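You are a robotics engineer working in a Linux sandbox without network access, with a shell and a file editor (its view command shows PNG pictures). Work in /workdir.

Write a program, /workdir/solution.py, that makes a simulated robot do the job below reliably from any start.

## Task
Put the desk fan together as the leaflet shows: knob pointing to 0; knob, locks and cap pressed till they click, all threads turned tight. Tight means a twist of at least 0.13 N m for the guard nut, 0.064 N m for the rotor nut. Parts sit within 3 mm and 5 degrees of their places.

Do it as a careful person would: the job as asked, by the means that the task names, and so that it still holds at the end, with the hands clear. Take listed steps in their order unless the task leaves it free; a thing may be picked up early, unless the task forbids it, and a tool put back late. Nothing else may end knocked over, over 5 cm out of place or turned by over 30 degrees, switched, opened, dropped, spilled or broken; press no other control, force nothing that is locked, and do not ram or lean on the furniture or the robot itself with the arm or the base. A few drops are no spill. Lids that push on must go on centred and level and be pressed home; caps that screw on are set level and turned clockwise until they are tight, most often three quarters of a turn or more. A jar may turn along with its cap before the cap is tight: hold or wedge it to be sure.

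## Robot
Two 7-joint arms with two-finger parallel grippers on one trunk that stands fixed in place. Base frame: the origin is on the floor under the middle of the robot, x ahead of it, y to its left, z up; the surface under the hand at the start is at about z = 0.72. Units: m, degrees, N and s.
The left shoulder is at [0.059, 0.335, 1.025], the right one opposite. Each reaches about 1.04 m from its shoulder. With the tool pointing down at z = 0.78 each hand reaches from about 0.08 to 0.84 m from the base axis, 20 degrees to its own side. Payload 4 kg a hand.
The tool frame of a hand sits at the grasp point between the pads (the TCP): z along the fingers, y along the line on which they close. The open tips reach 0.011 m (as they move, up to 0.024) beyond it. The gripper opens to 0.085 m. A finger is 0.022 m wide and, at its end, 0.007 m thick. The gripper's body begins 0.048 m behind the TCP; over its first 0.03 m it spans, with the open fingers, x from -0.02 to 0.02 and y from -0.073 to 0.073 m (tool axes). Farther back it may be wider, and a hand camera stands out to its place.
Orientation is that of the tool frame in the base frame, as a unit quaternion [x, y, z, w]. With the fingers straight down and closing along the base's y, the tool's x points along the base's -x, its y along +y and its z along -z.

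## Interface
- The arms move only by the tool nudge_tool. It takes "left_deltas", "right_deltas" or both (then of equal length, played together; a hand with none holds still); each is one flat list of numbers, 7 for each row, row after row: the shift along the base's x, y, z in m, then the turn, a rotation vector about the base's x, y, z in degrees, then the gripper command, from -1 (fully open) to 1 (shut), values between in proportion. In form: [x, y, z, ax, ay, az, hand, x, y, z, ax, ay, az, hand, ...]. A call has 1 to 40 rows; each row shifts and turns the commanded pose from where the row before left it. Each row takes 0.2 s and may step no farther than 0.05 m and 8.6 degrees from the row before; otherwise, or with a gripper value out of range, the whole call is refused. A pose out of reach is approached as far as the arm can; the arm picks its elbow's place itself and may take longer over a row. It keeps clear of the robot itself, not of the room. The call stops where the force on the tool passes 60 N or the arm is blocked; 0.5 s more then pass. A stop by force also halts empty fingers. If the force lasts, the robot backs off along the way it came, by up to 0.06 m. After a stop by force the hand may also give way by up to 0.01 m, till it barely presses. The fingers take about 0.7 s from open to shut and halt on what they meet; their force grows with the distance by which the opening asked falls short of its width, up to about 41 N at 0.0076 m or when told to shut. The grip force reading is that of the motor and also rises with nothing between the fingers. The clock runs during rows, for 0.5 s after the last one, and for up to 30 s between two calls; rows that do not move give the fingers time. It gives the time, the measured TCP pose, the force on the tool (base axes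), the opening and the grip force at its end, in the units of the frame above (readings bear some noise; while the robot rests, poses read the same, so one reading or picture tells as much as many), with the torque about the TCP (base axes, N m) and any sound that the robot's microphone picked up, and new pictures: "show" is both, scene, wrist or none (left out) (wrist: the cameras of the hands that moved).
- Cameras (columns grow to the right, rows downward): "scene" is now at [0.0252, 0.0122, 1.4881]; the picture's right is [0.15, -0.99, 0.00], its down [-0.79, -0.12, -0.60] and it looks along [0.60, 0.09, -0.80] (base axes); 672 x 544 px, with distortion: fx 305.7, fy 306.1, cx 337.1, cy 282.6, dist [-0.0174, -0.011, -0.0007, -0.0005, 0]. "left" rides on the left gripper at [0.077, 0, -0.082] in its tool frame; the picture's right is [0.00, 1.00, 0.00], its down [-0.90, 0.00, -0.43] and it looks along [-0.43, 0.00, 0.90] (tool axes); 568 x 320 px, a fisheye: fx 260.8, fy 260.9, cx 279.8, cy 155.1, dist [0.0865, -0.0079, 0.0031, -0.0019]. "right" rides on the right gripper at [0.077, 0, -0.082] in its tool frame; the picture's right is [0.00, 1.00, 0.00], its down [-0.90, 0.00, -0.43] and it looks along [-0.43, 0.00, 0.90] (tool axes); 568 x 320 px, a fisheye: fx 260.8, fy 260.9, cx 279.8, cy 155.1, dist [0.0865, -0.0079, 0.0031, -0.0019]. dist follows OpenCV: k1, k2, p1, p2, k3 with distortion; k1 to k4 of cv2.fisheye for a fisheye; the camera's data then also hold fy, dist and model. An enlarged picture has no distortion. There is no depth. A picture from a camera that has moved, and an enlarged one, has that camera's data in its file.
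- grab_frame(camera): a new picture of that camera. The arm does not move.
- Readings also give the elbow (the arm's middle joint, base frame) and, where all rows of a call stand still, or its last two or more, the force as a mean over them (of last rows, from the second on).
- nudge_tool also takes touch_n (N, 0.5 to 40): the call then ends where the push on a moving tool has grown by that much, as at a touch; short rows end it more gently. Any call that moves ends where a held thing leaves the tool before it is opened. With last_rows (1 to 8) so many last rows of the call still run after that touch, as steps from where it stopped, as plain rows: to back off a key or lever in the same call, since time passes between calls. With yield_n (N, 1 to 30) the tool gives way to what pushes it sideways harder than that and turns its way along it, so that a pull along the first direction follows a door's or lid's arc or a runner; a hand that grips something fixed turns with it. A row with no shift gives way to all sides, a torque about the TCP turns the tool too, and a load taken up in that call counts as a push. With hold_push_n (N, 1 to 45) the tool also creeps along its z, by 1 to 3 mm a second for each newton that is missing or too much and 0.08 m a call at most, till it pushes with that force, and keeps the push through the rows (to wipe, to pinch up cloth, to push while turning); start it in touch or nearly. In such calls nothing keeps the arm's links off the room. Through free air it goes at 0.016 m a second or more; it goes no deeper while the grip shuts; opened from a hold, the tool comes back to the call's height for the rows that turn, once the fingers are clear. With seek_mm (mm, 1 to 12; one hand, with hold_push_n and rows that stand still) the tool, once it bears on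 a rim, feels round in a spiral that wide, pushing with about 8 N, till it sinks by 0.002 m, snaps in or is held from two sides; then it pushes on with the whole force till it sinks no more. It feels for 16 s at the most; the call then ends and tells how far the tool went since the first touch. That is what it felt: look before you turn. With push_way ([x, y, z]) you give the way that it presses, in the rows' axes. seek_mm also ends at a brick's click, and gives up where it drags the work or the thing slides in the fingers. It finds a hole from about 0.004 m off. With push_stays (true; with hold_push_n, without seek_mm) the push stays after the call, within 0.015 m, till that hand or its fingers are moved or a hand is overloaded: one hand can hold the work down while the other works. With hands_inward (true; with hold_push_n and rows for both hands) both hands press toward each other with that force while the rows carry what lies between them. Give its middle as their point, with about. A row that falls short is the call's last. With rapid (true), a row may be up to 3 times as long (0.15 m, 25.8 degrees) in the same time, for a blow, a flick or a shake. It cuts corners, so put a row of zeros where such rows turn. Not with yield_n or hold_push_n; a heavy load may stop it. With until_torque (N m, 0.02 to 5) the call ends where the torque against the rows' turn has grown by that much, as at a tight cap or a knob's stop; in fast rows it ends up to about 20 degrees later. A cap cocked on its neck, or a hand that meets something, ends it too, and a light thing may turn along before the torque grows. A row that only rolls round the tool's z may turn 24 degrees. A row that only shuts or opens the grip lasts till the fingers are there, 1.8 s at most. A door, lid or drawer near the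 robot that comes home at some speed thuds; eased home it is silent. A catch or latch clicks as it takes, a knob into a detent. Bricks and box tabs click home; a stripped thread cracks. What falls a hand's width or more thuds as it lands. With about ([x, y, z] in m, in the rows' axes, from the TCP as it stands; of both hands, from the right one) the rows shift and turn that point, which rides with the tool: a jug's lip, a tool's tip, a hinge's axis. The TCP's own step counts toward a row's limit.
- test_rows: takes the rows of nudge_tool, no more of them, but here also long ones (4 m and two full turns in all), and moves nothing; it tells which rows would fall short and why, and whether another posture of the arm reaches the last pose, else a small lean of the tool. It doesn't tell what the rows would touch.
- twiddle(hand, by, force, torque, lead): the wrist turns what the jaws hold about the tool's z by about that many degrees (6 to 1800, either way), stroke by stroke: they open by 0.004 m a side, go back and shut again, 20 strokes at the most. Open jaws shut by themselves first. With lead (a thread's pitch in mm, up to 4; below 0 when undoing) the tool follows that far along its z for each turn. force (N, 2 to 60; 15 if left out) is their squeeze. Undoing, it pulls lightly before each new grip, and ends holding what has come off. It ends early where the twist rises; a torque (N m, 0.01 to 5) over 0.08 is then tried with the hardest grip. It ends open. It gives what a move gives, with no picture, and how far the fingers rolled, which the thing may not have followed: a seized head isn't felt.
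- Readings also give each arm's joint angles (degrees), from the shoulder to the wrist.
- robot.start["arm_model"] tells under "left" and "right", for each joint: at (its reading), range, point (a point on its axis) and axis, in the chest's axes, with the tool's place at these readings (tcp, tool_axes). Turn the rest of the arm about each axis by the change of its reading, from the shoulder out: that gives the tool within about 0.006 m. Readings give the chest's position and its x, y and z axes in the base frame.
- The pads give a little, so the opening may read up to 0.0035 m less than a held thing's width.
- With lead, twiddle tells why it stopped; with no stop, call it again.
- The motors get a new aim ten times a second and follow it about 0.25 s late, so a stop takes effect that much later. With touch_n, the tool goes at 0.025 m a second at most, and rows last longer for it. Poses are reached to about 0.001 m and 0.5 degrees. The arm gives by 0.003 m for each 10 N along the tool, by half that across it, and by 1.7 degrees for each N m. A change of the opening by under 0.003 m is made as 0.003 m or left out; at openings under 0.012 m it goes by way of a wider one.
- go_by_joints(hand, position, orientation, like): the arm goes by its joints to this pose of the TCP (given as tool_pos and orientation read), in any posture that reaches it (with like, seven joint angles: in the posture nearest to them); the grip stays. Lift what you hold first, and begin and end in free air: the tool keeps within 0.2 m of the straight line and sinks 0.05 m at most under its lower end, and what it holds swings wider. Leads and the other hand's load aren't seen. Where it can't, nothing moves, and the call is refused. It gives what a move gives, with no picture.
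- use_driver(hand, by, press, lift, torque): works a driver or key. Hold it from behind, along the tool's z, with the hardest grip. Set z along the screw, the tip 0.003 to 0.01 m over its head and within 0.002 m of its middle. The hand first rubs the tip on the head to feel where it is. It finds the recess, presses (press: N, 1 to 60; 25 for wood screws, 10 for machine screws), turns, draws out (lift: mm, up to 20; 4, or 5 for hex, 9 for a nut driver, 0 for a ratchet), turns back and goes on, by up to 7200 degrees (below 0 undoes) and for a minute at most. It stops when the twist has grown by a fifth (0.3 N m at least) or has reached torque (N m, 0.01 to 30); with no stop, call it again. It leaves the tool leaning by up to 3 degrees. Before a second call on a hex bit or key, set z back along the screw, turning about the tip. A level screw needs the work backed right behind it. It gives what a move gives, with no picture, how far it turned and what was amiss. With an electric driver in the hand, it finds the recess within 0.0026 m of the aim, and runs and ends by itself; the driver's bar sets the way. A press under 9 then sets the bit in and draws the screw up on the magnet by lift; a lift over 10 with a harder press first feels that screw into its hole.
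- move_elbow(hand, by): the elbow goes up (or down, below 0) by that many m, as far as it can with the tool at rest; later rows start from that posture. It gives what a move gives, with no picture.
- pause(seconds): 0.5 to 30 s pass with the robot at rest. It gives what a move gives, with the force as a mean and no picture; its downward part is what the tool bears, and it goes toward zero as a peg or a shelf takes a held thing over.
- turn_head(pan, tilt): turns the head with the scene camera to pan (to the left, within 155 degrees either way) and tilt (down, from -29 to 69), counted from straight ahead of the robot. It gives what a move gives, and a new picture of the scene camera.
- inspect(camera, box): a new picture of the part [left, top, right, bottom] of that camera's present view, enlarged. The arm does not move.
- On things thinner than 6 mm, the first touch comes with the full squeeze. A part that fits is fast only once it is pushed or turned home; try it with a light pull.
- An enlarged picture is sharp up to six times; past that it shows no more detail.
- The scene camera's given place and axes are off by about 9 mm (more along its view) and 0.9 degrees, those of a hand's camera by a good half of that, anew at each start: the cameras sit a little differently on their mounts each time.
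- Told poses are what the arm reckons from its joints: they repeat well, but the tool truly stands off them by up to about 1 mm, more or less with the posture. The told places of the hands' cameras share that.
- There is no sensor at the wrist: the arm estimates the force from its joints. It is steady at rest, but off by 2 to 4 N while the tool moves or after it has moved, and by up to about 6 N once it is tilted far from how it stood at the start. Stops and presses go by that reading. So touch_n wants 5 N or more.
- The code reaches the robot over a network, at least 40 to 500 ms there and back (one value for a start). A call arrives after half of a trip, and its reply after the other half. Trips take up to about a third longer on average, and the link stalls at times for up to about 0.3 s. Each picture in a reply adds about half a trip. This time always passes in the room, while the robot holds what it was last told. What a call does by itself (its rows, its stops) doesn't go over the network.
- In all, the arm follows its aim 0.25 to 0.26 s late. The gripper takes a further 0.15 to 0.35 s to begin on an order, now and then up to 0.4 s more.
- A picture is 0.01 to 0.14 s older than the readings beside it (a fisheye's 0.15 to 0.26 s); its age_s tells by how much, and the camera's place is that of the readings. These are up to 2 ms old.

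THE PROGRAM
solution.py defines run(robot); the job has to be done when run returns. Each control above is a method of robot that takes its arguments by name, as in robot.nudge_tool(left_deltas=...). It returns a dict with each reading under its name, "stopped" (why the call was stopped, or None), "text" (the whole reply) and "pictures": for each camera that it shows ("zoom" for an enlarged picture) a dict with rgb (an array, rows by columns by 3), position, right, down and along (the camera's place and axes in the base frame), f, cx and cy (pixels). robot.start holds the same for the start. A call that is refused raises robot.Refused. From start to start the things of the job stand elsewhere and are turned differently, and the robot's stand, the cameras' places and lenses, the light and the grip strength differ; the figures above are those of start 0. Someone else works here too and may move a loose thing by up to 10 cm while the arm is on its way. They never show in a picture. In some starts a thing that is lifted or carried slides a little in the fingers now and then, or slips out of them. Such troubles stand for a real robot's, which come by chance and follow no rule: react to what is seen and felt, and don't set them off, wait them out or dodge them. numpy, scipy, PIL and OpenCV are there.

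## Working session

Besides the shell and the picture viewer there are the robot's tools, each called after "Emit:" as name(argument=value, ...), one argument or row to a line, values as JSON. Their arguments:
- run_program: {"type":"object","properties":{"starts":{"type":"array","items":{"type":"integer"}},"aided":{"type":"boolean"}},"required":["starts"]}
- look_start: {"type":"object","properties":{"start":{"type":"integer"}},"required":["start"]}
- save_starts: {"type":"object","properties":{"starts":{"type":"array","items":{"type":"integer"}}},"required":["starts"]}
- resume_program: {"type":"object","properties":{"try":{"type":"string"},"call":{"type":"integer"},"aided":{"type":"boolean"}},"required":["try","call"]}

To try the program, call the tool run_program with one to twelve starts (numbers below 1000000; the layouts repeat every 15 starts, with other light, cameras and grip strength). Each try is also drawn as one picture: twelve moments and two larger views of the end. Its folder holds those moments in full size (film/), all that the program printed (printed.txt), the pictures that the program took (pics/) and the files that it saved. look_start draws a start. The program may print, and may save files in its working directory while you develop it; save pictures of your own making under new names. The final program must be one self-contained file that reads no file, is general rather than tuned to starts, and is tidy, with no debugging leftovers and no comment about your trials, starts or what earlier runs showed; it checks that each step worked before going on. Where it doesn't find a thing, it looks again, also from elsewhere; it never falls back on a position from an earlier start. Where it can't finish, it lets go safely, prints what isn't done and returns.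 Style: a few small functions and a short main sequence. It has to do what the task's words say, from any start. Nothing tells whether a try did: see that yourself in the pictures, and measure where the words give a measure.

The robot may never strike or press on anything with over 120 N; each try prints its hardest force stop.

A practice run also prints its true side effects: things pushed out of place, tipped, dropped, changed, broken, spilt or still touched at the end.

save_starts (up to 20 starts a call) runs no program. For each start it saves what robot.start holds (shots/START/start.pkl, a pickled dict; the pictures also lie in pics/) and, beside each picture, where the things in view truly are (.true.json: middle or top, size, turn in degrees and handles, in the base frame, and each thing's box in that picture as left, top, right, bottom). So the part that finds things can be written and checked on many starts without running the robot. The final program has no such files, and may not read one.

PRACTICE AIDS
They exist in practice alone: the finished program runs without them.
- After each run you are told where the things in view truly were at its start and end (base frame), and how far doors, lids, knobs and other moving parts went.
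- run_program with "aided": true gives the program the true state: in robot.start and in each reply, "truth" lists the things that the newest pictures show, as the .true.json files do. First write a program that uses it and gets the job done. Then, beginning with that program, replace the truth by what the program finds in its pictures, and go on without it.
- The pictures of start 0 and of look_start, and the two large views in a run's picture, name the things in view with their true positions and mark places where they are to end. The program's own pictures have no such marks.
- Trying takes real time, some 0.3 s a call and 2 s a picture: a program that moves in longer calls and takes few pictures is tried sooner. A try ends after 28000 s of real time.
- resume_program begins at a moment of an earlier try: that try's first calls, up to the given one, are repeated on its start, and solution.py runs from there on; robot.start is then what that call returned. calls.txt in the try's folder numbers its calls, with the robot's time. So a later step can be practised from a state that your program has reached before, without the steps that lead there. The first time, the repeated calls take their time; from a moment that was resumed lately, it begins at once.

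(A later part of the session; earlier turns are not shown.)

```bash
cd /workdir/dev; cat p6_handle.py p7_main.py
```

```text
# ---------------------------------------------------------------- picking a part up

Grip = namedtuple("Grip", "width tips headings leans shifts side", defaults=[(0, 5, -5), 0])
LEANS = (20, 10, 0, 30)
GRIPS = {
    KNOB: Grip(28, 3, range(10, 360, 20), LEANS, (0,)),
    REAR_GUARD: Grip(6.3, 33, range(0, 360, 90), (0, 10, 20), (0,), 94.5),
    GUARD_NUT: Grip(47, 3, range(0, 360, 15), (0, 10, -10, 20, 30, -20)),
    ROTOR: Grip(42, 13, range(60, 360, 90), LEANS, (0,)),
    ROTOR_NUT: Grip(28, 4, range(0, 360, 45), (0, 10, -10, 20, 30, -20)),
    FRONT_GUARD: Grip(52, 31, range(0, 360, 15), (10, 0, 20), (0,)),
    LOCK: Grip(16, 4, range(0, 360, 10), (*LEANS, 40), (0, 4, -4, 7, -7)),
    CAP: Grip(42, 2.5, range(0, 360, 15), LEANS)}
Plan = namedtuple("Plan", "cost thing step arm hold opening seat")


def holds(grip):
    """The ways to grip a part, as poses of the tool in the part's frame, each with a cost."""
    for heading, lean, shift, side in product(grip.headings, grip.leans, grip.shifts,
                                              {grip.side, -grip.side}):
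        height = grip.tips + 11 * abs(np.sin(np.radians(lean)))
        tips = pose(yaw=heading) @ tool_pose(np.array([shift, side, height]) * MM, 0, lean)
        if height - shift * np.tan(np.radians(lean)) < grip.tips + 6:
            yield (tips @ pose((0, 0, -tip_reach(grip.width * MM))),
                   0.15 * grip.leans.index(lean) + 0.1 * abs(shift))


def effort(arm, tool):
    strain = max(arm.strain(tool), arm.strain(raised(tool, 0.05)))
    return 2 * strain ** 2 + 20 * max(strain - 0.9, 0) + (arm.roll(tool) / 150) ** 2


def crowding(bench, tool, opening, points):
    return (max(0.004 - bench.headroom(tool, opening, points), 0) / 0.002) ** 2


def jinx(bench, tool):
    """The cost of a grip that is like those that have failed."""
    return sum(2 * (apart(tool, miss) < 0.03 and abs(tool[:3, 1] @ miss[:3, 1]) > 0.94)
               for miss in bench.misses)


def plan(bench, thing, step):
    """The arm, the grip and the turn on its seat with which a part moves most easily."""
    grip, points, seats = GRIPS[thing.shape], bench.obstacles(thing), step.seats()
    starts = sorted(((cost + effort(arm, thing.pose @ hold), arm, hold)
                     for arm in bench.arms for hold, cost in holds(grip)), key=lambda start: start[0])
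    best = Plan(np.inf, *[None] * 6)
    for cost, arm, hold in starts:
        if cost > best.cost:
            break
        tight = partial(crowding, bench, thing.pose @ hold, points=points)
        extra, opening = min((tight(opening) + extra, opening) for extra, gap in ((0, 14), (0.4, 8))
                             for opening in [(grip.width + gap) * MM])
        extra += tight(grip.width * MM) + jinx(bench, thing.pose @ hold)
        for seat, total in seats:
            tool = bench.base @ seat @ hold
            total += cost + extra + effort(arm, tool)
            if total < best.cost:
                total += crowding(bench, tool, (grip.width + 6) * MM, points)
                if total < best.cost:
                    best = Plan(total, thing, step, arm, hold, opening, seat)
    PLANS[id(best.hold), id(thing), id(step)] = (f'plan {thing.shape.name} cost {best.cost:.2f} {best.arm.side} open {best.opening*1000:.0f} lean {180-tilt_of(best.hold):.0f} roll {best.arm.roll(thing.pose @ best.hold):.0f} {best.arm.roll(bench.base @ best.seat @ best.hold):.0f} strain {best.arm.strain(thing.pose @ best.hold):.2f} {best.arm.strain(bench.base @ best.seat @ best.hold):.2f} room {bench.room(thing.pose @ best.hold, best.opening, points)*1000:.1f} {bench.room(bench.base @ best.seat @ best.hold, (grip.width + 6) * MM, points)*1000:.1f} seat yaw {yaw_of(best.seat):.0f}')  #DBG
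    return best


def choose(bench, steps):
    """Shares like parts out among like steps. Gives the plan for the easiest of these pairs."""
    things = bench.locate(steps[0].shape)
    plans = [[plan(bench, thing, step) for thing in things] for step in steps]
    pairs = zip(*linear_sum_assignment([[way.cost ** 2 for way in row] for row in plans]))
    return min((plans[row][column] for row, column in pairs), key=lambda way: way.cost)


def confirm(views, shape, guess, spread):
    """A part's pose from close by, or Trouble where the pictures do not show it there."""
    seen = fit(views, shape, guess, np.multiply(spread, [1] * 5 + [shape.period > 0]))
    if seen.score < 0.4:
        raise Trouble(f"the {shape.name} is not where it was")
    return seen.pose


def check_hold(arm):
    """Measures the part in the hand: it may turn or slide between the fingers."""
    shape, part = arm.load.shape, arm.tool @ inv(arm.load.hold)
    grasp = pose(moved(arm.tool, (0, 0, 0.015)), heading_of(arm.tool))
    view, free = arm.look(shape, part, held=True), (1, 1, 1, 1 + 4 * (shape is REAR_GUARD), 1, shape.period > 0)
    seen, slid = (fit([view], shape, part, np.multiply(spread, free), grasp)
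                  for spread in ((0.7, 0.7, 0.5, 0.5, 1, 3), (4, 1, 4, 0.7, 5, 8)))
    if slid.score > seen.score + 0.03:
        seen = fit([view], shape, slid.pose, np.multiply((1, 0.7, 1.5, 0.5, 2, 3), free), grasp)
    if seen.score < 0.45:
        raise Trouble(f"the {shape.name} does not sit well in the fingers")
    arm.load = arm.load._replace(hold=inv(seen.pose) @ arm.tool)


def viewpoint(bench, arm, tool, shape, where):
    """A free pose near another, and turned alike, from which the camera sees a shape well."""
    points, marks = bench.obstacles(), moved(where, shape.edges[::3, :3])

    def cost(goal):
        ray = unit((goal @ arm.eye)[:3, 3] - moved(where, shape.middle))
        hid = arm.unseen(goal, arm.width, arm.load, marks).mean()
        return (np.linalg.norm(goal - tool) + 0.3 * hid + 2 * max(hid - 0.5, 0)
                + 0.12 * np.linalg.norm(ray[:2]) + 0.05 * arm.strain(goal) ** 2)

    goals = [pose(moved(pose(yaw=heading_of(tool)), shift) * MM) @ tool for shift in product(
        (0, -20, -40, -70, -100, -140), (0, -40, 40, -90, 90), (0, 30, 70))]
    for goal in sorted(goals, key=cost):
        if all(bench.headroom(way, arm.opening + arm.width * bool(arm.load), points) > 0.008
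               for way in arm.path(tool, goal, 0.02)[1:]) and arm.strain(goal) < 1:
            return goal
    return tool


def pick(bench, way):
    """Looks at a part from above and between the fingers, grips it and lifts it."""
    log(PLANS[id(way.hold), id(way.thing), id(way.step)], 'at', pstr(way.thing.pose))  #DBG
    arm, thing, shape = bench.take(way.arm), way.thing, way.thing.shape
    tilt = [0.5 * (shape.radius > 0.03)] * 2
    arm.opening = way.opening
    arm.travel(viewpoint(bench, arm, raised(thing.pose @ way.hold, 0.07), shape, thing.pose))
    first = arm.look(shape, thing.pose)
    thing.pose = refit([first], shape, thing.pose, (3, 3, 1, *tilt, 4))
    goal = thing.pose @ way.hold
    arm.move(raised(goal, 0.07))
    if arm.move(raised(goal, 0.02), 5 * MM, touch_n=8) or arm.move(goal, 3 * MM, touch_n=7):
        bench.misses.append(goal)
        raise Trouble(f"something is in the way to the {shape.name}")
    second = arm.look(shape, thing.pose)
    for views in ([second], [first, second]):
        thing.pose = refit(views, shape, thing.pose, (1, 1, 2, *tilt, 1))
    hold = inv(thing.pose) @ arm.tool
    arm.grip(0)
    if not -3.5 * MM < arm.width - GRIPS[shape].width * MM < 1.2 * MM:
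        bench.misses.append(goal)
        raise Trouble(f"the fingers missed the {shape.name}")
    bench.loose.remove(thing)
    arm.origin = arm.tool
    arm.load = Load(shape, hold, arm.width)
    arm.move(raised(arm.tool, 0.03), 0.01)
    check_hold(arm)
    overhang = shape.radius + 0.125 - apart(thing.pose, bench.base)
    if overhang > 0 and len(bench.mounted) > 1 and thing.pose[2, 3] < TABLE + 0.06:
        arm.move(pose([*overhang * unit((thing.pose - bench.base)[:2, 3]), 0]) @ arm.tool, 0.01)


# ---------------------------------------------------------------- setting it down

@dataclass(eq=False)
class Step:
    """A part, its seat on the fan, and the shape and pose of a landmark there.

    The heights over the seat, in mm, are those at which the part is clear of the fan, at which it
    has to find its way on, and under which it is on.
    """
    shape: Shape
    seat: np.ndarray
    clear: float
    gate: float
    rest: float
    landmark: tuple = None

    def seats(self):
        """The poses in which the part may be set down, each with a cost."""
        if self.shape is KNOB:
            return [(self.seat @ pose(yaw=yaw), 0.6 * (yaw != 0) + abs(yaw) / 100)
                    for yaw in range(-120, 121, 20)]
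        every = 90 if self.shape.period == 90 else 15
        return [(self.seat @ pose(yaw=yaw), 0) for yaw in range(0, 360, every)]


def at(x, y, z, yaw=0):
    return pose(np.array([x, y, z]) * MM, yaw)


def sight_seat(bench, arm, step, seat):
    """Carries a part to where the camera sees past it to its seat. Gives the seat's pose."""
    landmark, frame = step.landmark or bench.outside()
    mark, target = bench.base @ frame, bench.base @ seat
    above = raised(target, (step.clear + 10) * MM) @ arm.load.hold
    goal = viewpoint(bench, arm, above, landmark, mark)
    arm.travel(goal, max(bench.obstacles()[:, 2].max() + 0.02 + arm.load.hold[2, 3], goal[2, 3]), 0.02)
    check_hold(arm)
    seen = fit([arm.look(landmark, mark)], landmark, mark, (2, 2, 0.7, 0, 0, 0.7),
               pose(moved(mark, landmark.middle)))
    if seen.score < 0.4:
        raise Trouble("the fan is not where it was")
    return seen.pose @ inv(mark) @ target


def lower(arm, step, target):
    """Lowers a part on its seat. Where it lands too high, it tries beside that place."""
    arm.move(raised(target, (step.clear + 10) * MM) @ arm.load.hold, 0.015)
    for shift in ((0, 0), (0, 0), (1.2, 0), (-1.2, 0), (0, 1.2), (0, -1.2)):
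        aim = pose(moved(pose(yaw=heading_of(arm.tool)), (*shift, 0)) * MM) @ target
        for height in (step.gate + 5, step.gate + 2, -2):
            touched = arm.move(raised(aim, height * MM) @ arm.load.hold, 2 * MM, touch_n=6)
            if height != step.gate + 2:
                check_hold(arm)
            if touched:
                break
        height = (arm.tool @ inv(arm.load.hold) - target)[2, 3] / MM
        log(f'landed {step.shape.name} {shift} {height:.1f} off {((arm.tool @ inv(arm.load.hold) - aim)[:2, 3] / MM).round(1)}')  #DBG
        if height < step.rest:
            return
        arm.move(raised(arm.tool, 5 * MM))
    raise Trouble(f"the {step.shape.name} does not go on")


def release(arm):
    """Lets go. Gives the pose in which the part then lies."""
    shape, part = arm.load.shape, arm.tool @ inv(arm.load.hold)
    arm.load = None
    arm.grip(arm.width + 7 * MM)
    return refit([arm.look(shape, part)], shape, part, (1, 1, 2, 2, 2, 3))


def press(bench, shape, where):
    """Presses a part down with the shut fingertips, harder and harder, till it clicks.

    The hand gives way to the side meanwhile, so that it does not tip the fan.
    """
    top, points = moved(where, (0, 0, shape.height)), bench.obstacles()

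    def cost(way):
        arm, tool = way
        return (effort(arm, tool) + (180 - tilt_of(tool)) / 40 + (apart(arm.tool, tool) > 0.1) / 2
                + crowding(bench, raised(tool, 0.005), 0, points))

    arm, tool = min(((arm, tool_pose(top, bearing(top - arm.shoulder) + roll, lean)
                      @ pose((0.01 * (lean > 0), 0, -tip_reach(0))))
                     for arm in bench.arms for roll in (0, -40, 40) for lean in LEANS), key=cost)
    bench.take(arm).travel(raised(tool, 0.02), HIGH)
    arm.grip(0)
    arm.settle(raised(tool, 0.01))
    free, clicks, sunk = arm.force, arm.clicks, np.zeros(3)
    arm.move(raised(tool, -0.004), 2 * MM, touch_n=6)
    log(f'touch {shape.name} {(arm.tool - tool)[2, 3] / MM:.1f} lean {180 - tilt_of(tool):.0f}')  #DBG
    for _ in range(24):
        push = arm.force - free
        if arm.clicks > clicks or push[2] > 51 or apart(arm.tool, tool) > 6 * MM:
            break
        step = np.r_[0.4 * push[:2], -3 if push[2] < 40 else -2] * MM
        arm.play([[*step, 0, 0, 0], [0] * 6])
        sunk += step
    log(f'pressed {shape.name} {((arm.tool - tool)[:3, 3] / MM).round(1)} {push.round(0)} N clicks {arm.clicks - clicks}')  #DBG
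    arm.play([[*-sunk / 6, 0, 0, 0]] * 6 + [[*UP * 0.008, 0, 0, 0]] * 4)
    if arm.clicks == clicks:
        raise Trouble(f"the {shape.name} does not click")
    return arm


THREADS = {GUARD_NUT: (1.5, 0.19), ROTOR_NUT: (1.0, 0.1)}


def tighten(bench, shape, where, target):
    """Spins a nut down its thread till the twist rises, then turns it home with a hard grip."""
    grip, (pitch, torque) = GRIPS[shape], THREADS[shape]
    reach = (grip.tips + 1) * MM + tip_reach(grip.width * MM)
    arm = bench.nearest(target[:3, 3])
    if apart(arm.tool, target) > 0.03 or tilt_of(arm.tool) < 177:
        tool = tool_pose(where[:3, 3] + UP * reach, bearing(target[:3, 3] - arm.shoulder))
        bench.take(arm).travel(raised(tool, 0.025))
        arm.grip((grip.width + 12) * MM)
        where = refit([arm.look(shape, where)], shape, where, (0.7, 0.7, 4, 1, 1, 15))
        arm.move(tool_pose(where[:3, 3] + UP * reach, heading_of(tool)), 3 * MM, touch_n=7)
    arm.settle(tool_pose([*target[:2, 3], where[2, 3] + reach], heading_of(arm.tool)))
    for _ in range(6):
        if arm.note(bench.robot.twiddle(hand=arm.side, by=1440, torque=torque, lead=pitch))["stopped"]:
            break
    arm.grip(0)
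    tight = arm.play([[0, 0, 0, 0, 0, -1]] * 20, hold_push_n=12, until_torque=0.25)
    arm.grip((grip.width + 10) * MM)
    seen = refit([arm.look(shape, target)], shape, target, (0.7, 0.7, 3, 1, 1, 15))
    log('tightened', pstr(inv(target) @ seen))  #DBG
    if (seen - target)[2, 3] > 2 * MM or "torque" not in (tight or ""):
        raise Trouble(f"the {shape.name} does not get tight")
    return arm


# ---------------------------------------------------------------- the job

STEPS = [
    Step(KNOB, at(*STEM, 28.5), 9.5, 9.5, 5.5, (DIGITS, pose())),
    Step(REAR_GUARD, at(0, 0, 100), 56, 4.4, 6, (MOTOR, pose())),
    Step(GUARD_NUT, at(0, 0, 104.6), 52, 10.5, 9.8, (SHAFT, pose())),
    Step(ROTOR, at(0, 0, 122.2), 34, 25, 3, (SHAFT, pose())),
    Step(ROTOR_NUT, at(0, 0, 148.3), 8, 8, 6.8, (ROTOR, at(0, 0, 122.2))),
    Step(FRONT_GUARD, at(0, 0, 144), 14, 14, 4),
    *[Step(LOCK, at(*corner, 149.2), 9, 9, 5, (PIN, at(*corner, 149.2, 90 * turn)))
      for turn, corner in enumerate(CORNERS)],
    Step(CAP, at(0, 0, 186), 7, 7, 4)]


def sits_right(way, error):
    """Whether a part that lies off its seat by some error is ready to be fastened."""
    shape = way.step.shape
    height, tilt = (2.2, 1.3) if shape.radius > 0.1 else (way.step.rest + 2, 6)
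    pointer = wrap(yaw_of(way.seat @ error)) if shape is KNOB else 0
    return error[2, 3] < height * MM and tilt_of(error) < tilt and abs(pointer) < 2.5


def put_on(bench, steps):
    """Brings a part to its seat. Gives the plan that it followed and the pose where it lies."""
    way = choose(bench, steps)
    shape = way.step.shape
    bench.doubts = [way.thing.pose]
    pick(bench, way)
    target = sight_seat(bench, way.arm, way.step, way.seat)
    lower(way.arm, way.step, target)
    where = release(way.arm)
    log('released', shape.name, pstr(inv(target) @ where))  #DBG
    tr(bench, way.arm, shape, where)  #DBG
    bench.doubts = []
    if not sits_right(way, inv(target) @ where):
        bench.loose.append(Thing(shape, where))
        raise Trouble(f"the {shape.name} does not sit right")
    return way, where, target


def fasten(bench, way, where, target):
    shape, arm = way.step.shape, way.arm
    if shape in THREADS:
        arm = tighten(bench, shape, where, target)
    elif shape in (KNOB, LOCK, CAP):
        arm = press(bench, shape, where)
    bench.mounted.append((shape, way.seat))
    bench.find_fan(arm)
    tr(bench, arm, shape, where)  #DBG


def let_go(bench):
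    """Lays a part that is still held back where it came from, and lifts the hands clear."""
    for arm in bench.arms:
        if arm.load:
            shape = arm.load.shape
            with suppress(Trouble):
                arm.travel(raised(arm.origin, 0.015), HIGH + 0.03, 0.02)
                arm.move(raised(arm.origin, -0.002), 2 * MM, touch_n=6)
                bench.loose.append(Thing(shape, release(arm)))
        if arm.tool[2, 3] < HIGH - 0.01:
            arm.grip(max(arm.opening, arm.width + 8 * MM))
            arm.move(raised(arm.tool, HIGH - arm.tool[2, 3]), 0.02)


def insist(bench, action, *details, tries=6):
    """Repeats an action till it works, and after each failure looks at how things stand."""
    for _ in range(tries):
        try:
            return action(bench, *details)
        except Trouble as trouble:
            print(f"Trying again: {trouble}.")
            log('TROUBLE', trouble); print('call', bench.robot.n)  #DBG
            let_go(bench)
            bench.look_again()
    raise Lost("it failed too often")


def run(robot):
    robot = Spy(robot); SPY.append(robot)  #DBG
    if robot.start.get('t', 0) == 0:  #DBG
      bench, steps = Bench(robot), list(STEPS)  #DBG2
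    if robot.start.get('t', 0) > 0: bench = resume(robot.r); steps = [s for s in STEPS if not any(s.shape is a and abs(s.seat - b)[:3, 3].max() < 3e-3 for a, b in bench.mounted)]  #DBG
    try:
        if bench.base is None:  #DBG
          insist(bench, Bench.survey, tries=2)  #DBG2
          save_state(bench, 'survey')  #DBG
        while steps:
            way, *poses = insist(bench, put_on, [s for s in steps if s.shape is steps[0].shape])
            insist(bench, fasten, way, *poses, tries=3)
            steps.remove(way.step)
            save_state(bench, f's{10 - len(steps)}')  #DBG
        print("The fan is put together.")
    except Lost as reason:
        print(f"Giving up: {reason}. Not done:", ", ".join(step.shape.name for step in steps))
    let_go(bench)
    bench.take(None)
```

```bash
cd /workdir/dev; cat harness.py e_flip.py; cat sm.sh lg.sh mont.py ed.py ld.py; cat /tmp/fall.py
```

```text
# ================================================================ development only
import pickle, os, sys, time
np.set_printoptions(precision=4, suppress=True, linewidth=200)
LOGF = open('log.txt', 'w')
def log(*a):
    print(*a, file=LOGF); LOGF.flush()
def pstr(T):
    return f"({T[0,3]*1000:.1f},{T[1,3]*1000:.1f},{T[2,3]*1000:.1f}) yaw {yaw_of(T):.1f} tilt ({np.degrees(T[0,2]):.1f},{np.degrees(T[1,2]):.1f})"
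class Spy:
    def __init__(s, robot, n=0):
        s.r, s.n, s.start, s.Refused, s.truth = robot, n, robot.start, robot.Refused, robot.start.get('truth')
        s.t = robot.start.get('t', 0)
    def __getattr__(s, name):
        f = getattr(s.r, name)
        def call(**k):
            s.n += 1
            r = f(**k)
            s.t = r.get('t', s.t)
            if r.get('truth') is not None and r.get('pictures'): s.truth = r['truth']
            if name not in ('inspect', 'grab_frame'):
                side = k.get('hand') or ('left' if 'left_deltas' in k else 'right')
                opts = {a: b for a, b in k.items() if not a.endswith('deltas')}
                extra = [l for l in r['text'].split('\n') if not l.startswith(('left_', 'right_', 't:', 'chest', 'head')) and 'joints allow' not in l and 'stops so far' not in l]
                if side + '_tool_pos' in r:
                    R = Rotation.from_quat(r[side + '_orientation']).as_matrix()
                    log(f"  #{s.n} {s.t:.0f}s {name[:5]} {side[0]} {opts or ''} p={np.round(np.array(r[side+'_tool_pos'])*1000,1).tolist()} h={wrap(bearing(R[:,1])+90):.1f} F={r[side+'_force']} T={r[side+'_wrist_torque']} w={r[side+'_grip_width']*1000:.1f} g={r[side+'_grasp_force']} q={np.round(r[side+'_joint angles']).astype(int).tolist()}".replace(', ', ','), *[e[:300] for e in extra])
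                else: log(f"  #{s.n} {name}", r['text'][:400])
            return r
        return call
def truth(robot, name):
    robot.grab_frame(camera='scene')
    return [t for t in robot.truth if t['name'] == name]
def truth_pose(t):
    T = pose([*t['centre'][:2], t['foot_top_z'][0]], t['yaw'])
    return T @ pose((0, .04, 0)) if t['name'] == 'desk fan base' else T
def keep(view, name, **more):
    cv2.imwrite(name + '.png', view.rgb[..., ::-1])
    hand = None
    hand = None
    pickle.dump(dict(told=view.told, camera=view.camera, f=view.focal, centre=view.centre, hand=hand, **more), open(name + '.pkl', 'wb'))
def overlay(view, shape, where, name=None, text='', im=None, colour=(0, 0, 255)):
    if im is None: im = np.ascontiguousarray(view.rgb[..., ::-1]).copy()
    pts, _, _ = visible_edges(view, shape, where)
    for u in view.project(pts):
        cv2.circle(im, (int(round(u[0]*8)), int(round(u[1]*8))), 8, colour, -1, cv2.LINE_AA, 3)
    cv2.putText(im, text, (4, im.shape[0]-8), 0, 0.45, (0, 255, 0), 1)
    if name: cv2.imwrite(name, im)
    return im
SEQ = [0]
_fit, _search = fit, search
QUIET = [0]
def fit(views, shape, guess, spread, about=None, starts=120):
    f = _fit(views, shape, guess, spread, about, starts)
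    if not QUIET[0] and starts == 120 and SPY:
        SEQ[0] += 1
        n = f'f{SPY[0].n:04d}_{SEQ[0]%100:02d}_{shape.name.replace(" ", "")}'
        d = inv(guess) @ f.pose
        log(f'fit {n} {f.score:.2f} {pstr(f.pose)} moved {np.round((f.pose-guess)[:3,3]*1000,1).tolist()} {yaw_of(d):.1f}')
        cv2.imwrite(n + '.jpg', overlay(views[-1], shape, f.pose, text=f'{f.score:.2f}'))
    return f
SPY = []
PLANS = {}
_view = Arm.view
def _v(s, point, radius, held=False):
    v = _view(s, point, radius, held)
    if SPY:
        h = (s.tool, s.width)
        pickle.dump(dict(told=v.told, camera=v.camera, f=v.focal, centre=v.centre, hand=h), open(f'v{SPY[0].n:04d}.pkl', 'wb')); cv2.imwrite(f'v{SPY[0].n:04d}.png', v.rgb[..., ::-1])
    return v
Arm.view = _v
SHAPES = {k: v for k, v in list(globals().items()) if isinstance(v, Shape)}
def save_state(b, tag):
    nm = lambda sh: [k for k, v in SHAPES.items() if v is sh][0]
    d = {k: v for k, v in b.__dict__.items() if k not in ('robot', 'arms', 'loose', 'mounted')}
    d['loose'] = [(nm(t.shape), t.pose) for t in b.loose]; d['mounted'] = [(nm(s), T) for s, T in b.mounted]
    d['arms'] = [{k: v for k, v in a.__dict__.items() if k not in ('robot', 'reply', 'load')} for a in b.arms]; d['n'] = b.robot.n
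    pickle.dump(d, open(f'state_{tag}.pkl', 'wb')); log(f'=== {tag} call {b.robot.n} t={b.robot.t:.0f}')
def load_state(robot, fn):
    d = pickle.load(open(fn, 'rb')); b = Bench.__new__(Bench); spy = Spy(robot, d.pop('n')); SPY.append(spy)
    arms = []
    for x in d['arms']:
        a = Arm.__new__(Arm); a.__dict__.update(x); a.robot = spy; a.load = a.spill = None; a.note(robot.start); arms.append(a)
    b.doubts = []; b.misses = []; b.__dict__.update(d); SPY[:] = [spy]; b.robot, b.arms = spy, arms
    b.loose = [Thing(SHAPES[k], T) for k, T in d['loose']]; b.mounted = [(SHAPES[k], T) for k, T in d['mounted']]
    return b
def tr(b, arm, shape, where):
    v = arm.look(shape, where)
    if b.robot.truth: log('TRUE', *[(t['name'][-9:], t['centre'][:2], t['foot_top_z'][0], t['yaw'], t.get('tilt')) for t in b.robot.truth if t['name'] == 'desk fan base' or t['name'] == TNAMES[shape.name] and np.linalg.norm(t['centre'][:2] - where[:2, 3]) < 0.05])
    return v
TNAMES={'base':'desk fan base','rear guard':'rear fan guard','front guard':'front fan guard','rotor':'fan rotor','guard nut':'guard nut','rotor nut':'rotor nut','knob':'speed knob','lock':'guard lock','cap':'centre cap'}
def resume(robot):
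    """the saved state whose hand poses are those of robot.start"""
    import glob
    best = None
    for fn in sorted(glob.glob('/workdir/runs/*/state_*.pkl')):
        d = pickle.load(open(fn, 'rb'))
        e = sum(abs(a['tool'][:3, 3] - robot.start[a['side'] + '_tool_pos']).sum() for a in d['arms'])
        tag = os.path.basename(fn)[6:-4]
        ts = [float(l.split('t=')[1]) for l in open(os.path.dirname(fn) + '/log.txt') if l.startswith(f'=== {tag} ')]
        e += abs(ts[-1] - robot.start['t']) / 1000 if ts else 1
        if best is None or e <= best[0]: best = e, fn
    log('resumed', best)
    return load_state(robot, best[1])
def cheapest(options, surcharge):
    best = (np.inf,)
    for cost, *option in sorted(options, key=lambda option: option[0]):
        if cost < best[0]:
            best = min(best, (cost + surcharge(*option), *option), key=lambda option: option[0])
    return best

def pinches(bench, thing):
    shape, axis = thing.shape, thing.pose[:3, 2]
    middle = moved(thing.pose, shape.middle)
    steady = np.degrees(np.arctan2(shape.height, 2 * shape.radius))
    for heading, lean in product(bearing(axis) + np.arange(0, 360, 15), range(-30, 41, 10)):
        along, across, up = axis @ pose(yaw=heading)[:3, :3]
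        slope = np.degrees(np.arctan2(along, up)) % 360
        goal = 90 * (slope > 135)
        turn = min(slope - goal, 65 - lean)
        left = (slope - goal - turn) / (steady if goal else 90 - steady)
        cost, width = 3 * left + abs(lean) / 50 + 5 * abs(across), GRIPS[shape].width * MM
        if abs(across) > 0.98:
            cost, turn, width = 6 + abs(lean) / 50, 0, shape.height
        elif left > 0.55 or slope > 225:
            cost, turn = 5 + abs(lean) / 50 + 5 * abs(across), 0
        if abs(across) < 0.2 or abs(across) > 0.98:
            tips = tool_pose(middle, heading, lean) @ pose((0, 0, 0.004))
            low = bench.floor(middle) + (1.5 + 11 * abs(np.sin(np.radians(lean)))) * MM
            tool = raised(tips, max(low - tips[2, 3], 0)) @ pose((0, 0, -tip_reach(width)))
            for arm in bench.arms:
                yield cost + effort(arm, tool), arm, tool, width, turn

def places(bench, arm, thing, tool, turn):
    middle = moved(thing.pose, thing.shape.middle)
    swing = tool @ twist([0, 0, 0, 0, np.radians(turn), 0]) @ inv(tool)
    points = bench.obstacles(thing)
    for tray, x, y in product(bench.trays, (-0.06, 0, 0.06), (-0.13, -0.065, 0, 0.065, 0.13)):
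        spot = moved(tray, (x, y, 0.004))
        gap = np.linalg.norm((points - spot)[:, :2], axis=1).min() - thing.shape.radius
        for yaw in range(0, 360, 30):
            part = pose(yaw=yaw) @ swing @ thing.pose
            low = moved(part, thing.shape.hull)[:, 2].min()
            shift = pose(spot - [*moved(part, thing.shape.middle)[:2], low]) @ pose(yaw=yaw) @ swing
            goal = shift @ tool
            cost = effort(arm, goal) + (arm.roll(goal) / 50) ** 2 * (turn > 0) + max(0.04 - gap, 0) / 0.005 + np.linalg.norm(spot - middle)
            if tilt_of(part) > 45:
                cost += effort(arm, tool_pose(goal[:3, 3], bearing(part[:, 2]), -20))
            yield cost, goal

def turn_blind(bench, thing):
    points = bench.obstacles(thing)
    cost, arm, tool, width, turn = cheapest(pinches(bench, thing), lambda arm, tool, width, turn: crowding(bench, tool, width + 0.012, points))
    cost2, goal = cheapest(places(bench, arm, thing, tool, turn), lambda goal: crowding(bench, raised(goal, 0.012), width + 0.01, points))
    print(thing.shape.name, arm.side, 'cost %.1f %.1f' % (cost, cost2), 'lean %.0f turn %.0f roll %.0f %.0f' % (180 - tilt_of(tool), turn, arm.roll(tool), arm.roll(goal)), 'to', goal[:3, 3].round(3))
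    bench.take(arm); arm.opening = width + 0.012
    arm.travel(raised(tool, 0.05)); arm.view(moved(thing.pose, thing.shape.middle), 0.15)
    mid = moved(thing.pose, thing.shape.middle)
    t = min((t for t in bench.robot.truth if t['name'] == TNAMES[thing.shape.name]), key=lambda t: np.linalg.norm(t['centre'][:2] - mid[:2]))
    d = pose([*(np.array(t['centre']) - mid)[:2], 0]); tool = d @ tool; thing.pose = d @ thing.pose; print(' shift', d[:2, 3].round(3), end='')
    arm.move(raised(tool, 0.05)); arm.move(raised(tool, 0.02)); arm.move(tool, 3 * MM, touch_n=7)
    hold = inv(thing.pose) @ arm.tool
    arm.grip(0); print(' width %.1f' % (arm.width * 1000), end='')
    top = np.r_[goal[:2, 3], TABLE + 0.17]; out = bearing(top - arm.shoulder)
    ways = [tool_pose(top, out, 20), tool_pose(top, out, 180 - tilt_of(goal)), raised(goal, top[2] - goal[2, 3])]
    for way in ways: arm.travel(way, top[2], 0.02)
    arm.move(raised(goal, 0.03), 0.02)
    arm.move(raised(goal, -0.003), 2 * MM, touch_n=6); print(' landed %.1f' % ((arm.tool - goal)[2, 3] * 1000), 'w %.1f' % (arm.width * 1000))
    thing.pose = goal @ inv(hold)
    arm.grip(width + 0.01); print(' q', np.round(arm.reply[arm.side + '_joint angles']))
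    for way in ways[::-1]: arm.move(way, 0.02)
    print(' q', np.round(arm.reply[arm.side + '_joint angles']))
    arm.park()
    return arm

def shoot(bench, arm, thing, tag):
    mid = moved(thing.pose, thing.shape.middle); arm.opening = OPEN
    n0 = []
    for dist, roll, lean, rad in ((0.37, 0, 25, 0.25), (0.17, 0, 0, 0.04), (0.17, 70, 0, 0.04), (0.17, -70, 0, 0.04), (0.17, 0, 40, 0.04)):
        goal = arm.aimed(mid, dist, bearing(mid - arm.shoulder) + roll, lean)
        if bench.room(goal, OPEN, bench.obstacles()) < 0.01 or arm.strain(goal) > 1: continue
        arm.travel(goal, 0.9); arm.view(mid, rad); n0.append(bench.robot.n)
    t = [t for t in bench.robot.truth if t['name'] == TNAMES[thing.shape.name] and np.linalg.norm(t['centre'][:2] - mid[:2]) < 0.05]
    log('SHOT', tag, thing.shape.name, n0, mid.round(4).tolist(), t)
    print(' ', tag, n0, mid.round(4), [(x['centre'], x.get('tilt')) for x in t])
    if t: thing.pose = pose([*(np.array(t[0]['centre']) - mid)[:2], 0]) @ thing.pose

def run(robot):
    bench = resume(robot)
    for shape in (ROTOR_NUT, LOCK, CAP):
        thing = [t for t in bench.loose if t.shape is shape][0]
        thing.pose = thing.pose @ twist([0, 0, shape.height, np.pi, 0, 0])
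        for tag in ('side', 'down'):
            arm = turn_blind(bench, thing)
            shoot(bench, arm, thing, tag); arm.park()
#!/bin/bash
# sm.sh dir from : summary lines
sed -n "/${2:-.}/,/${3:-@@@}/p" /workdir/runs/$1/log.txt | grep -E "^(plan|landed|released|tightened|touch|pressed|TROUBLE|===|X ${X})|twidd.*stopped|heard|left the tool|hardest" | sed -E 's/ tilt \(-?0.0,-?0.0\)//g; s/\{.hand.*rolled:/ /; s/ strain.*room/ room/; s/p=.*q=\[[-0-9,]*\]//' | cut -c1-${W:-110}
#!/bin/bash
# lg.sh dir from-pattern : log without the plain moves
sed -n "/${2:-.}/,/${3:-@@@}/p" /workdir/runs/$1/log.txt | grep -v -E '^  #[0-9]+ [0-9]+s (nudge|go_by) [lr] (\{.hand.*\})? p=.*q=\[[-0-9,]*\]$' | sed -E 's/ q=\[[-0-9,]*\]//; s/ T=\[[^]]*\]//; s/the commanded pose is now the measured one//; s/np.float64//g' | cut -c1-${W:-210}
import sys, cv2, numpy as np
out, cols = sys.argv[1], int(sys.argv[2]); fs=sys.argv[3:]
ims=[cv2.imread(f) for f in fs]
h=max(i.shape[0] for i in ims); w=max(i.shape[1] for i in ims)
T=[]
for f,i in zip(fs,ims):
    t=np.zeros((h,w,3),np.uint8); t[:i.shape[0],:i.shape[1]]=i
    cv2.putText(t,f.split('/')[-1][:-4],(4,14),0,0.45,(0,0,255),1); T.append(t)
while len(T)%cols: T.append(T[0]*0)
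cv2.imwrite(out,np.vstack([np.hstack(T[i:i+cols]) for i in range(0,len(T),cols)]))
def sub(fn, a, b, n=1):
    s=open(fn).read(); assert a in s, (fn,a); open(fn,'w').write(s.replace(a,b) if n==0 else s.replace(a,b,n))
import glob, pickle, time, os
os.chdir('/tmp')
for _f in sorted(glob.glob('/workdir/dev/p[0-9]*.py'))+['/workdir/dev/harness.py']: exec(open(_f).read())
def load(fn, mount=None):
    d=pickle.load(open(fn+'.pkl','rb')); T=d['told']
    pic=dict(rgb=cv2.imread(fn+('.png' if os.path.exists(fn+'.png') else '.jpg'))[...,::-1].copy(),position=T[:3,3],right=T[:3,0],down=T[:3,1],along=T[:3,2],f=d['f'],cx=d['centre'][0],cy=d['centre'][1])
    h=d['hand']
    v=View(pic,np.zeros(6) if mount is None else mount,(lambda p:behind_hand(h[0],h[1],p,T[:3,3])) if h else None); v.d=d
    if mount is None: v.camera=d['camera']
    return v
def tile(ims,fn,cols=3,k=1):
    h=max(i.shape[0] for i in ims); w=max(i.shape[1] for i in ims)
    T=[np.pad(i,((0,h-i.shape[0]),(0,w-i.shape[1]),(0,0))) for i in ims]
    while len(T)%cols: T.append(T[0]*0)
    o=np.vstack([np.hstack(T[i:i+cols]) for i in range(0,len(T),cols)])
    cv2.imwrite(fn,cv2.resize(o,None,fx=k,fy=k,interpolation=cv2.INTER_AREA))
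NAMES={'base':'desk fan base','rear guard':'rear fan guard','front guard':'front fan guard','rotor':'fan rotor','guard nut':'guard nut','rotor nut':'rotor nut','knob':'speed knob','lock':'guard lock','cap':'centre cap'}
def tune(views, mk, p0, T0, free=(1,1,0,0,0,1), drums=(), slacks=(1.5,1.2,0.9,0.7,0.5,0.35,0.25,0.2,0.2), sig=1.0, fixed=(), nuis=0.15):
    names=list(p0); x=np.array([p0[k] for k in names],float); free=np.array(free,float); x0=x.copy(); n=len(x)
    drums=list(drums) or [(0,0,0)]; sg=np.array([1e-3 if k in fixed else sig for k in names])
    sh=lambda x:Shape('',mk(**dict(zip(names,x))),drums=drums)
    TT=lambda d:T0@twist(d*free*[MM,MM,MM,.01,.01,.01])
    y=np.r_[np.zeros(6),x,np.zeros(3*len(views))]
    TV=lambda y,i:pose(y[6+n+3*i:9+n+3*i]*MM)@TT(y[:6])
    for sl in slacks:
        F=[]; s=sh(y[6:6+n])
        for i,v in enumerate(views):
            s2=Shape('',[s.edges.copy()],drums=drums); s2.edges[:,10]=np.arange(len(s.edges)); idx=visible_edges(v,s2,TV(y,i))[2][:,0].astype(int)
            if len(idx)<3: F.append(None); continue
            P,nr,off,st=edge_candidates(v,s,TV(y,i),3*sl*MM)
            g=max(sl*MM,1.0*np.linalg.norm(P.mean(0)-v.camera[:3,3])/v.focal)
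            vo=st/(1+(off/g)**2)**2; k=vo.argmax(1); r=np.arange(len(k))
            F.append(TF(vo.max(1).mean(),P+nr*off[r,k][:,None],nr,vo.max(1),idx))
        def res(y):
            s=sh(y[6:6+n]); out=[]
            for i,(v,f) in enumerate(zip(views,F)):
                if f is None: continue
                T=TV(y,i)
                e=s.edges[f.index]; eye=moved(inv(T),v.camera[:3,3]); P,wall,face,fil=e[:,:3],e[:,3:6],e[:,6:9],e[:,9:10]
                b=unit(np.cross(np.cross(wall,face),eye-P)); b*=np.sign((b*(wall+face)).sum(1,keepdims=True))
                out.append(((moved(T,P+fil*(b-wall-face))-f.points)*f.normals).sum(1)*1000*np.sqrt(f.weights))
            return np.r_[np.concatenate(out),(y[6:6+n]-x0)*0.2/sg,y[:6]*0.01,y[6+n:]*0.5/nuis]
        r=least_squares(res,y,max_nfev=4); y=r.x
    print(pstr(TT(y[:6])),{k:round(float(a),2) for k,a in zip(names,y[6:6+n])},'score',round(np.mean([f.score for f in F if f]),2),len(F),'nuis',abs(y[6+n:]).max().round(2))
    return sh(y[6:6+n]),TT(y[:6]),F
TF=namedtuple('TF','score points normals weights index')
exec(open('/workdir/dev/ld.py').read())
import re,ast
R='/workdir/runs/'
sh={s.name:s for s in FALLEN}
items=[]
for run in ('026_start110','027_start110','028_start110'):
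    for l in open(R+run+'/log.txt'):
        m=re.match(r"SHOT (\w+) ([a-z ]+) (\[.*?\]) (\[.*?\]) (\[.*\])",l)
        if m and m[5]!='[]':
            t=ast.literal_eval(m[5])[0]
            if t.get('tilt',0)>45 and t['centre'][2]<0.75:
                for n in eval(m[3]): items.append((R+run+f'/v{n:04d}',sh[m[2]],np.array(t['centre']),t['tilt']))
items+=[(R+'024_start111/v0090',KNOB,np.array([.759,-.171,.732]),180),(R+'024_start104/v0220',ROTOR_NUT,np.array([.766,.333,.736]),160)]

ups=[]
for lg in sorted(glob.glob(R+'024_start*/log.txt')):
    L=open(lg).read().split('\n')
    for k,l in enumerate(L):
        if l.startswith('plan'):
            m=re.match(r'fit f(\d+)_\d+_(\w+) (\S+) \(([^)]*)\)',L[k+1+[x.startswith('fit') for x in L[k+1:k+8]].index(True)]) if any(x.startswith('fit') for x in L[k+1:k+8]) else None
            nm={a.replace(' ',''):b for a,b in sh.items()}
            if m and m[2] in nm and float(m[3])>0.6: ups.append((os.path.dirname(lg)+'/v'+m[1],nm[m[2]],np.array(eval(m[4]))*MM+[0,0,.007],0))
items+=ups
ims=[]; res={}; RES=float(sys.argv[1])
for fn,s,c,tilt in items:
    v=load(fn); D=FALLEN[s]; far=np.linalg.norm(v.camera[:3,3]-c)>0.3
    if not v.shows(c) or c[2]>0.755: continue
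    if not far:
        k=np.linalg.norm(v.camera[:3,3]-c)/v.focal/(RES*MM); im=cv2.resize(v.rgb,None,fx=k,fy=k,interpolation=cv2.INTER_AREA); pad=(568-im.shape[0])//2
        T=v.camera; v=View(dict(rgb=cv2.copyMakeBorder(im,pad,pad,pad,pad,cv2.BORDER_REPLICATE),position=T[:3,3],right=T[:3,0],down=T[:3,1],along=T[:3,2],f=v.focal*k,cx=(v.centre[0]+.5)*k-.5+pad,cy=(v.centre[1]+.5)*k-.5+pad))
    fs=_search(v,D,np.r_[c[:2]+[.004,-.003],.724],0.13 if far else 0.02,8)
    f=fs[0]; g=refit([v],D,f.pose,(1,1,1,0,0,3),(2,2,4,15,15,8))
    T=g.pose; eye=moved(inv(T),v.camera[:3,3]); B=T if eye[2]<0 else T@D.flip
    B=refit([v],D,B,(1,1,1,0,0,3),(2,2,4,15,15,8)).pose
    u=_fit([v],D.underside,B,(.7,.7,.7,0,0,0)); ang=np.degrees(np.arcsin(abs(eye[2])/np.linalg.norm(eye)))
    if tilt:
      if ang>15 and not far: print(fn[-18:],s.name,tilt,'far' if far else '',[round(float(x.score),2) for x in fs[:3]],'%.2f tilt %.0f err %s ang %.0f under %.2f'%(g.score,tilt_of(T),((moved(T,D.middle)-c)*1000).round(0),ang,u.score))
    else: res.setdefault(s.name,[]).append('%.2f/%.0f/%.2f'%(g.score,tilt_of(T),u.score))
    if tilt and not far and ang>15 or not tilt and (u.score>0.4 or 10<tilt_of(T)<170 or g.score<0.5):
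      im=overlay(v,D,T); im=overlay(v,D.underside,u.pose,im=im,colour=(0,255,0))
      p=v.project(c).astype(int).clip(190,568-190); h=70
      im=cv2.resize(im[p[1]-h:p[1]+h,p[0]-h:p[0]+h],(240,240),interpolation=cv2.INTER_AREA); cv2.putText(im,f'{g.score:.2f} {u.score:.2f} {tilt_of(T):.0f}',(3,15),0,.5,(0,0,0),1); ims.append(im)
for k,x in res.items(): print(k,*x)
tile(ims,'/tmp/m.png',7)
```

```bash
cd /workdir/runs; for d in 023_* 024_*; do grep -h -B3 "slipped out" $d/log.txt | grep -E "nudge" | tail -n 3 | cut -c1-130 | sed "s/^/$d /" | tail -n 1; grep -h TROUBLE $d/log.txt | sort | uniq -c; done 2>/dev/null | head -60; grep -E "^ q|cost" 028_start110/printed.txt | head -20
```

```text
023_start102   #237 766s nudge l  p=[549.6,-167.6,901.8] h=-45.1 F=[-2.5,-0.4,-1.4] T=[0.01,-0.53,-0.16] w=4.4 g=2.1 q=[40,54,-13,49,11,68,-6] 
      1 TROUBLE the fingers missed the lock
      1 TROUBLE the part slipped out of the fingers
      6 TROUBLE the fingers missed the guard nut
      1 TROUBLE something is in the way to the guard nut
      5 TROUBLE the fingers missed the guard nut
      3 TROUBLE something is in the way to the knob
      5 TROUBLE something is in the way to the lock
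      1 TROUBLE the fingers missed the lock
024_start104   #212 516s nudge l  p=[725.5,278.4,901.4] h=-89.0 F=[1.2,-1.6,0.5] T=[0.34,0.12,0.01] w=0.0 g=38.1 q=[-1,59,-20,39,17,84,78] hear
      1 TROUBLE the fingers missed the rotor nut
      1 TROUBLE the part slipped out of the fingers
      3 TROUBLE the rotor nut is not where it was
024_start105   #254 843s nudge l  p=[506.7,-39.4,958.0] h=-30.9 F=[-0.4,-1.3,1.2] T=[0.07,-0.2,-0.04] w=24.4 g=1.9 q=[34,34,-10,77,9,59,-15] he
      1 TROUBLE the front guard is not where it was
      1 TROUBLE the part slipped out of the fingers
024_start107   #534 1453s nudge r  p=[676.5,-172.8,836.1] h=0.1 F=[-2.1,2.1,-1.1] T=[-0.31,-0.52,-0.18] w=0.0 g=33.4 q=[13,44,-7,85,21,33,-33] 
      4 TROUBLE the fan is not where it was
      2 TROUBLE the fingers missed the lock
      1 TROUBLE the knob does not sit right
      2 TROUBLE the lock is not where it was
      3 TROUBLE the part slipped out of the fingers
      1 TROUBLE the guard nut is not where it was
      1 TROUBLE the knob does not sit right
      1 TROUBLE something is in the way to the rotor
024_start111   #80 148s nudge r  p=[723.8,-164.1,877.9] h=69.3 F=[-0.8,-1.2,1.7] T=[0.19,-0.05,-0.07] w=0.0 g=38.1 q=[-6,56,-29,57,8,60,57] sto
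      5 TROUBLE the knob is not where it was
      1 TROUBLE the part slipped out of the fingers
      6 TROUBLE the fan is not where it was
      1 TROUBLE the front guard is not where it was
      3 TROUBLE the guard nut is not where it was
rotor nut left cost 1.7 1.2 lean 30 turn 90 roll 108 -44 to [0.561 0.324 0.748]
 q [   3.   76.   47.  120. -117.  104.  166.]
 q [ 46.  41.  71. 113. -65.  48.  58.]
rotor nut left cost 5.7 0.1 lean 30 turn 0 roll -43 18 to [0.565 0.307 0.756]
 q [ 18.  44.  11. 123. -22. -15.  -4.]
 q [ 12.  25.  13. 111. -15.  25.  15.]
lock right cost 3.6 3.4 lean 20 turn 85 roll -93 52 to [ 0.696 -0.25   0.741]
 q [-17.  71.   2.  86.  88. -65. -25.]
 q [ -1.  41. -13.  82.  14.  39. -10.]
lock right cost 2.3 0.6 lean 10 turn 75 roll 51 5 to [0.501 0.293 0.743]
 q [ 59.  66.  12.  96.  13. -48. -16.]
 q [52. 57. -8. 47.  8. 56. -4.]
cap right cost 2.0 3.9 lean 30 turn 90 roll 112 -71 to [ 0.696 -0.215  0.754]
 q [ 62. 110. 109.  64. -62.  74. -65.]
 q [  44.   84.  112.   82. -102.  100.   46.]
cap right cost 1.1 1.8 lean 20 turn 85 roll -72 22 to [ 0.757 -0.241  0.74 ]
 q [-15.  69. -12. 100.  41. -49.   1.]
 q [ 3. 48. -7. 66.  7. 46. -3.]
```

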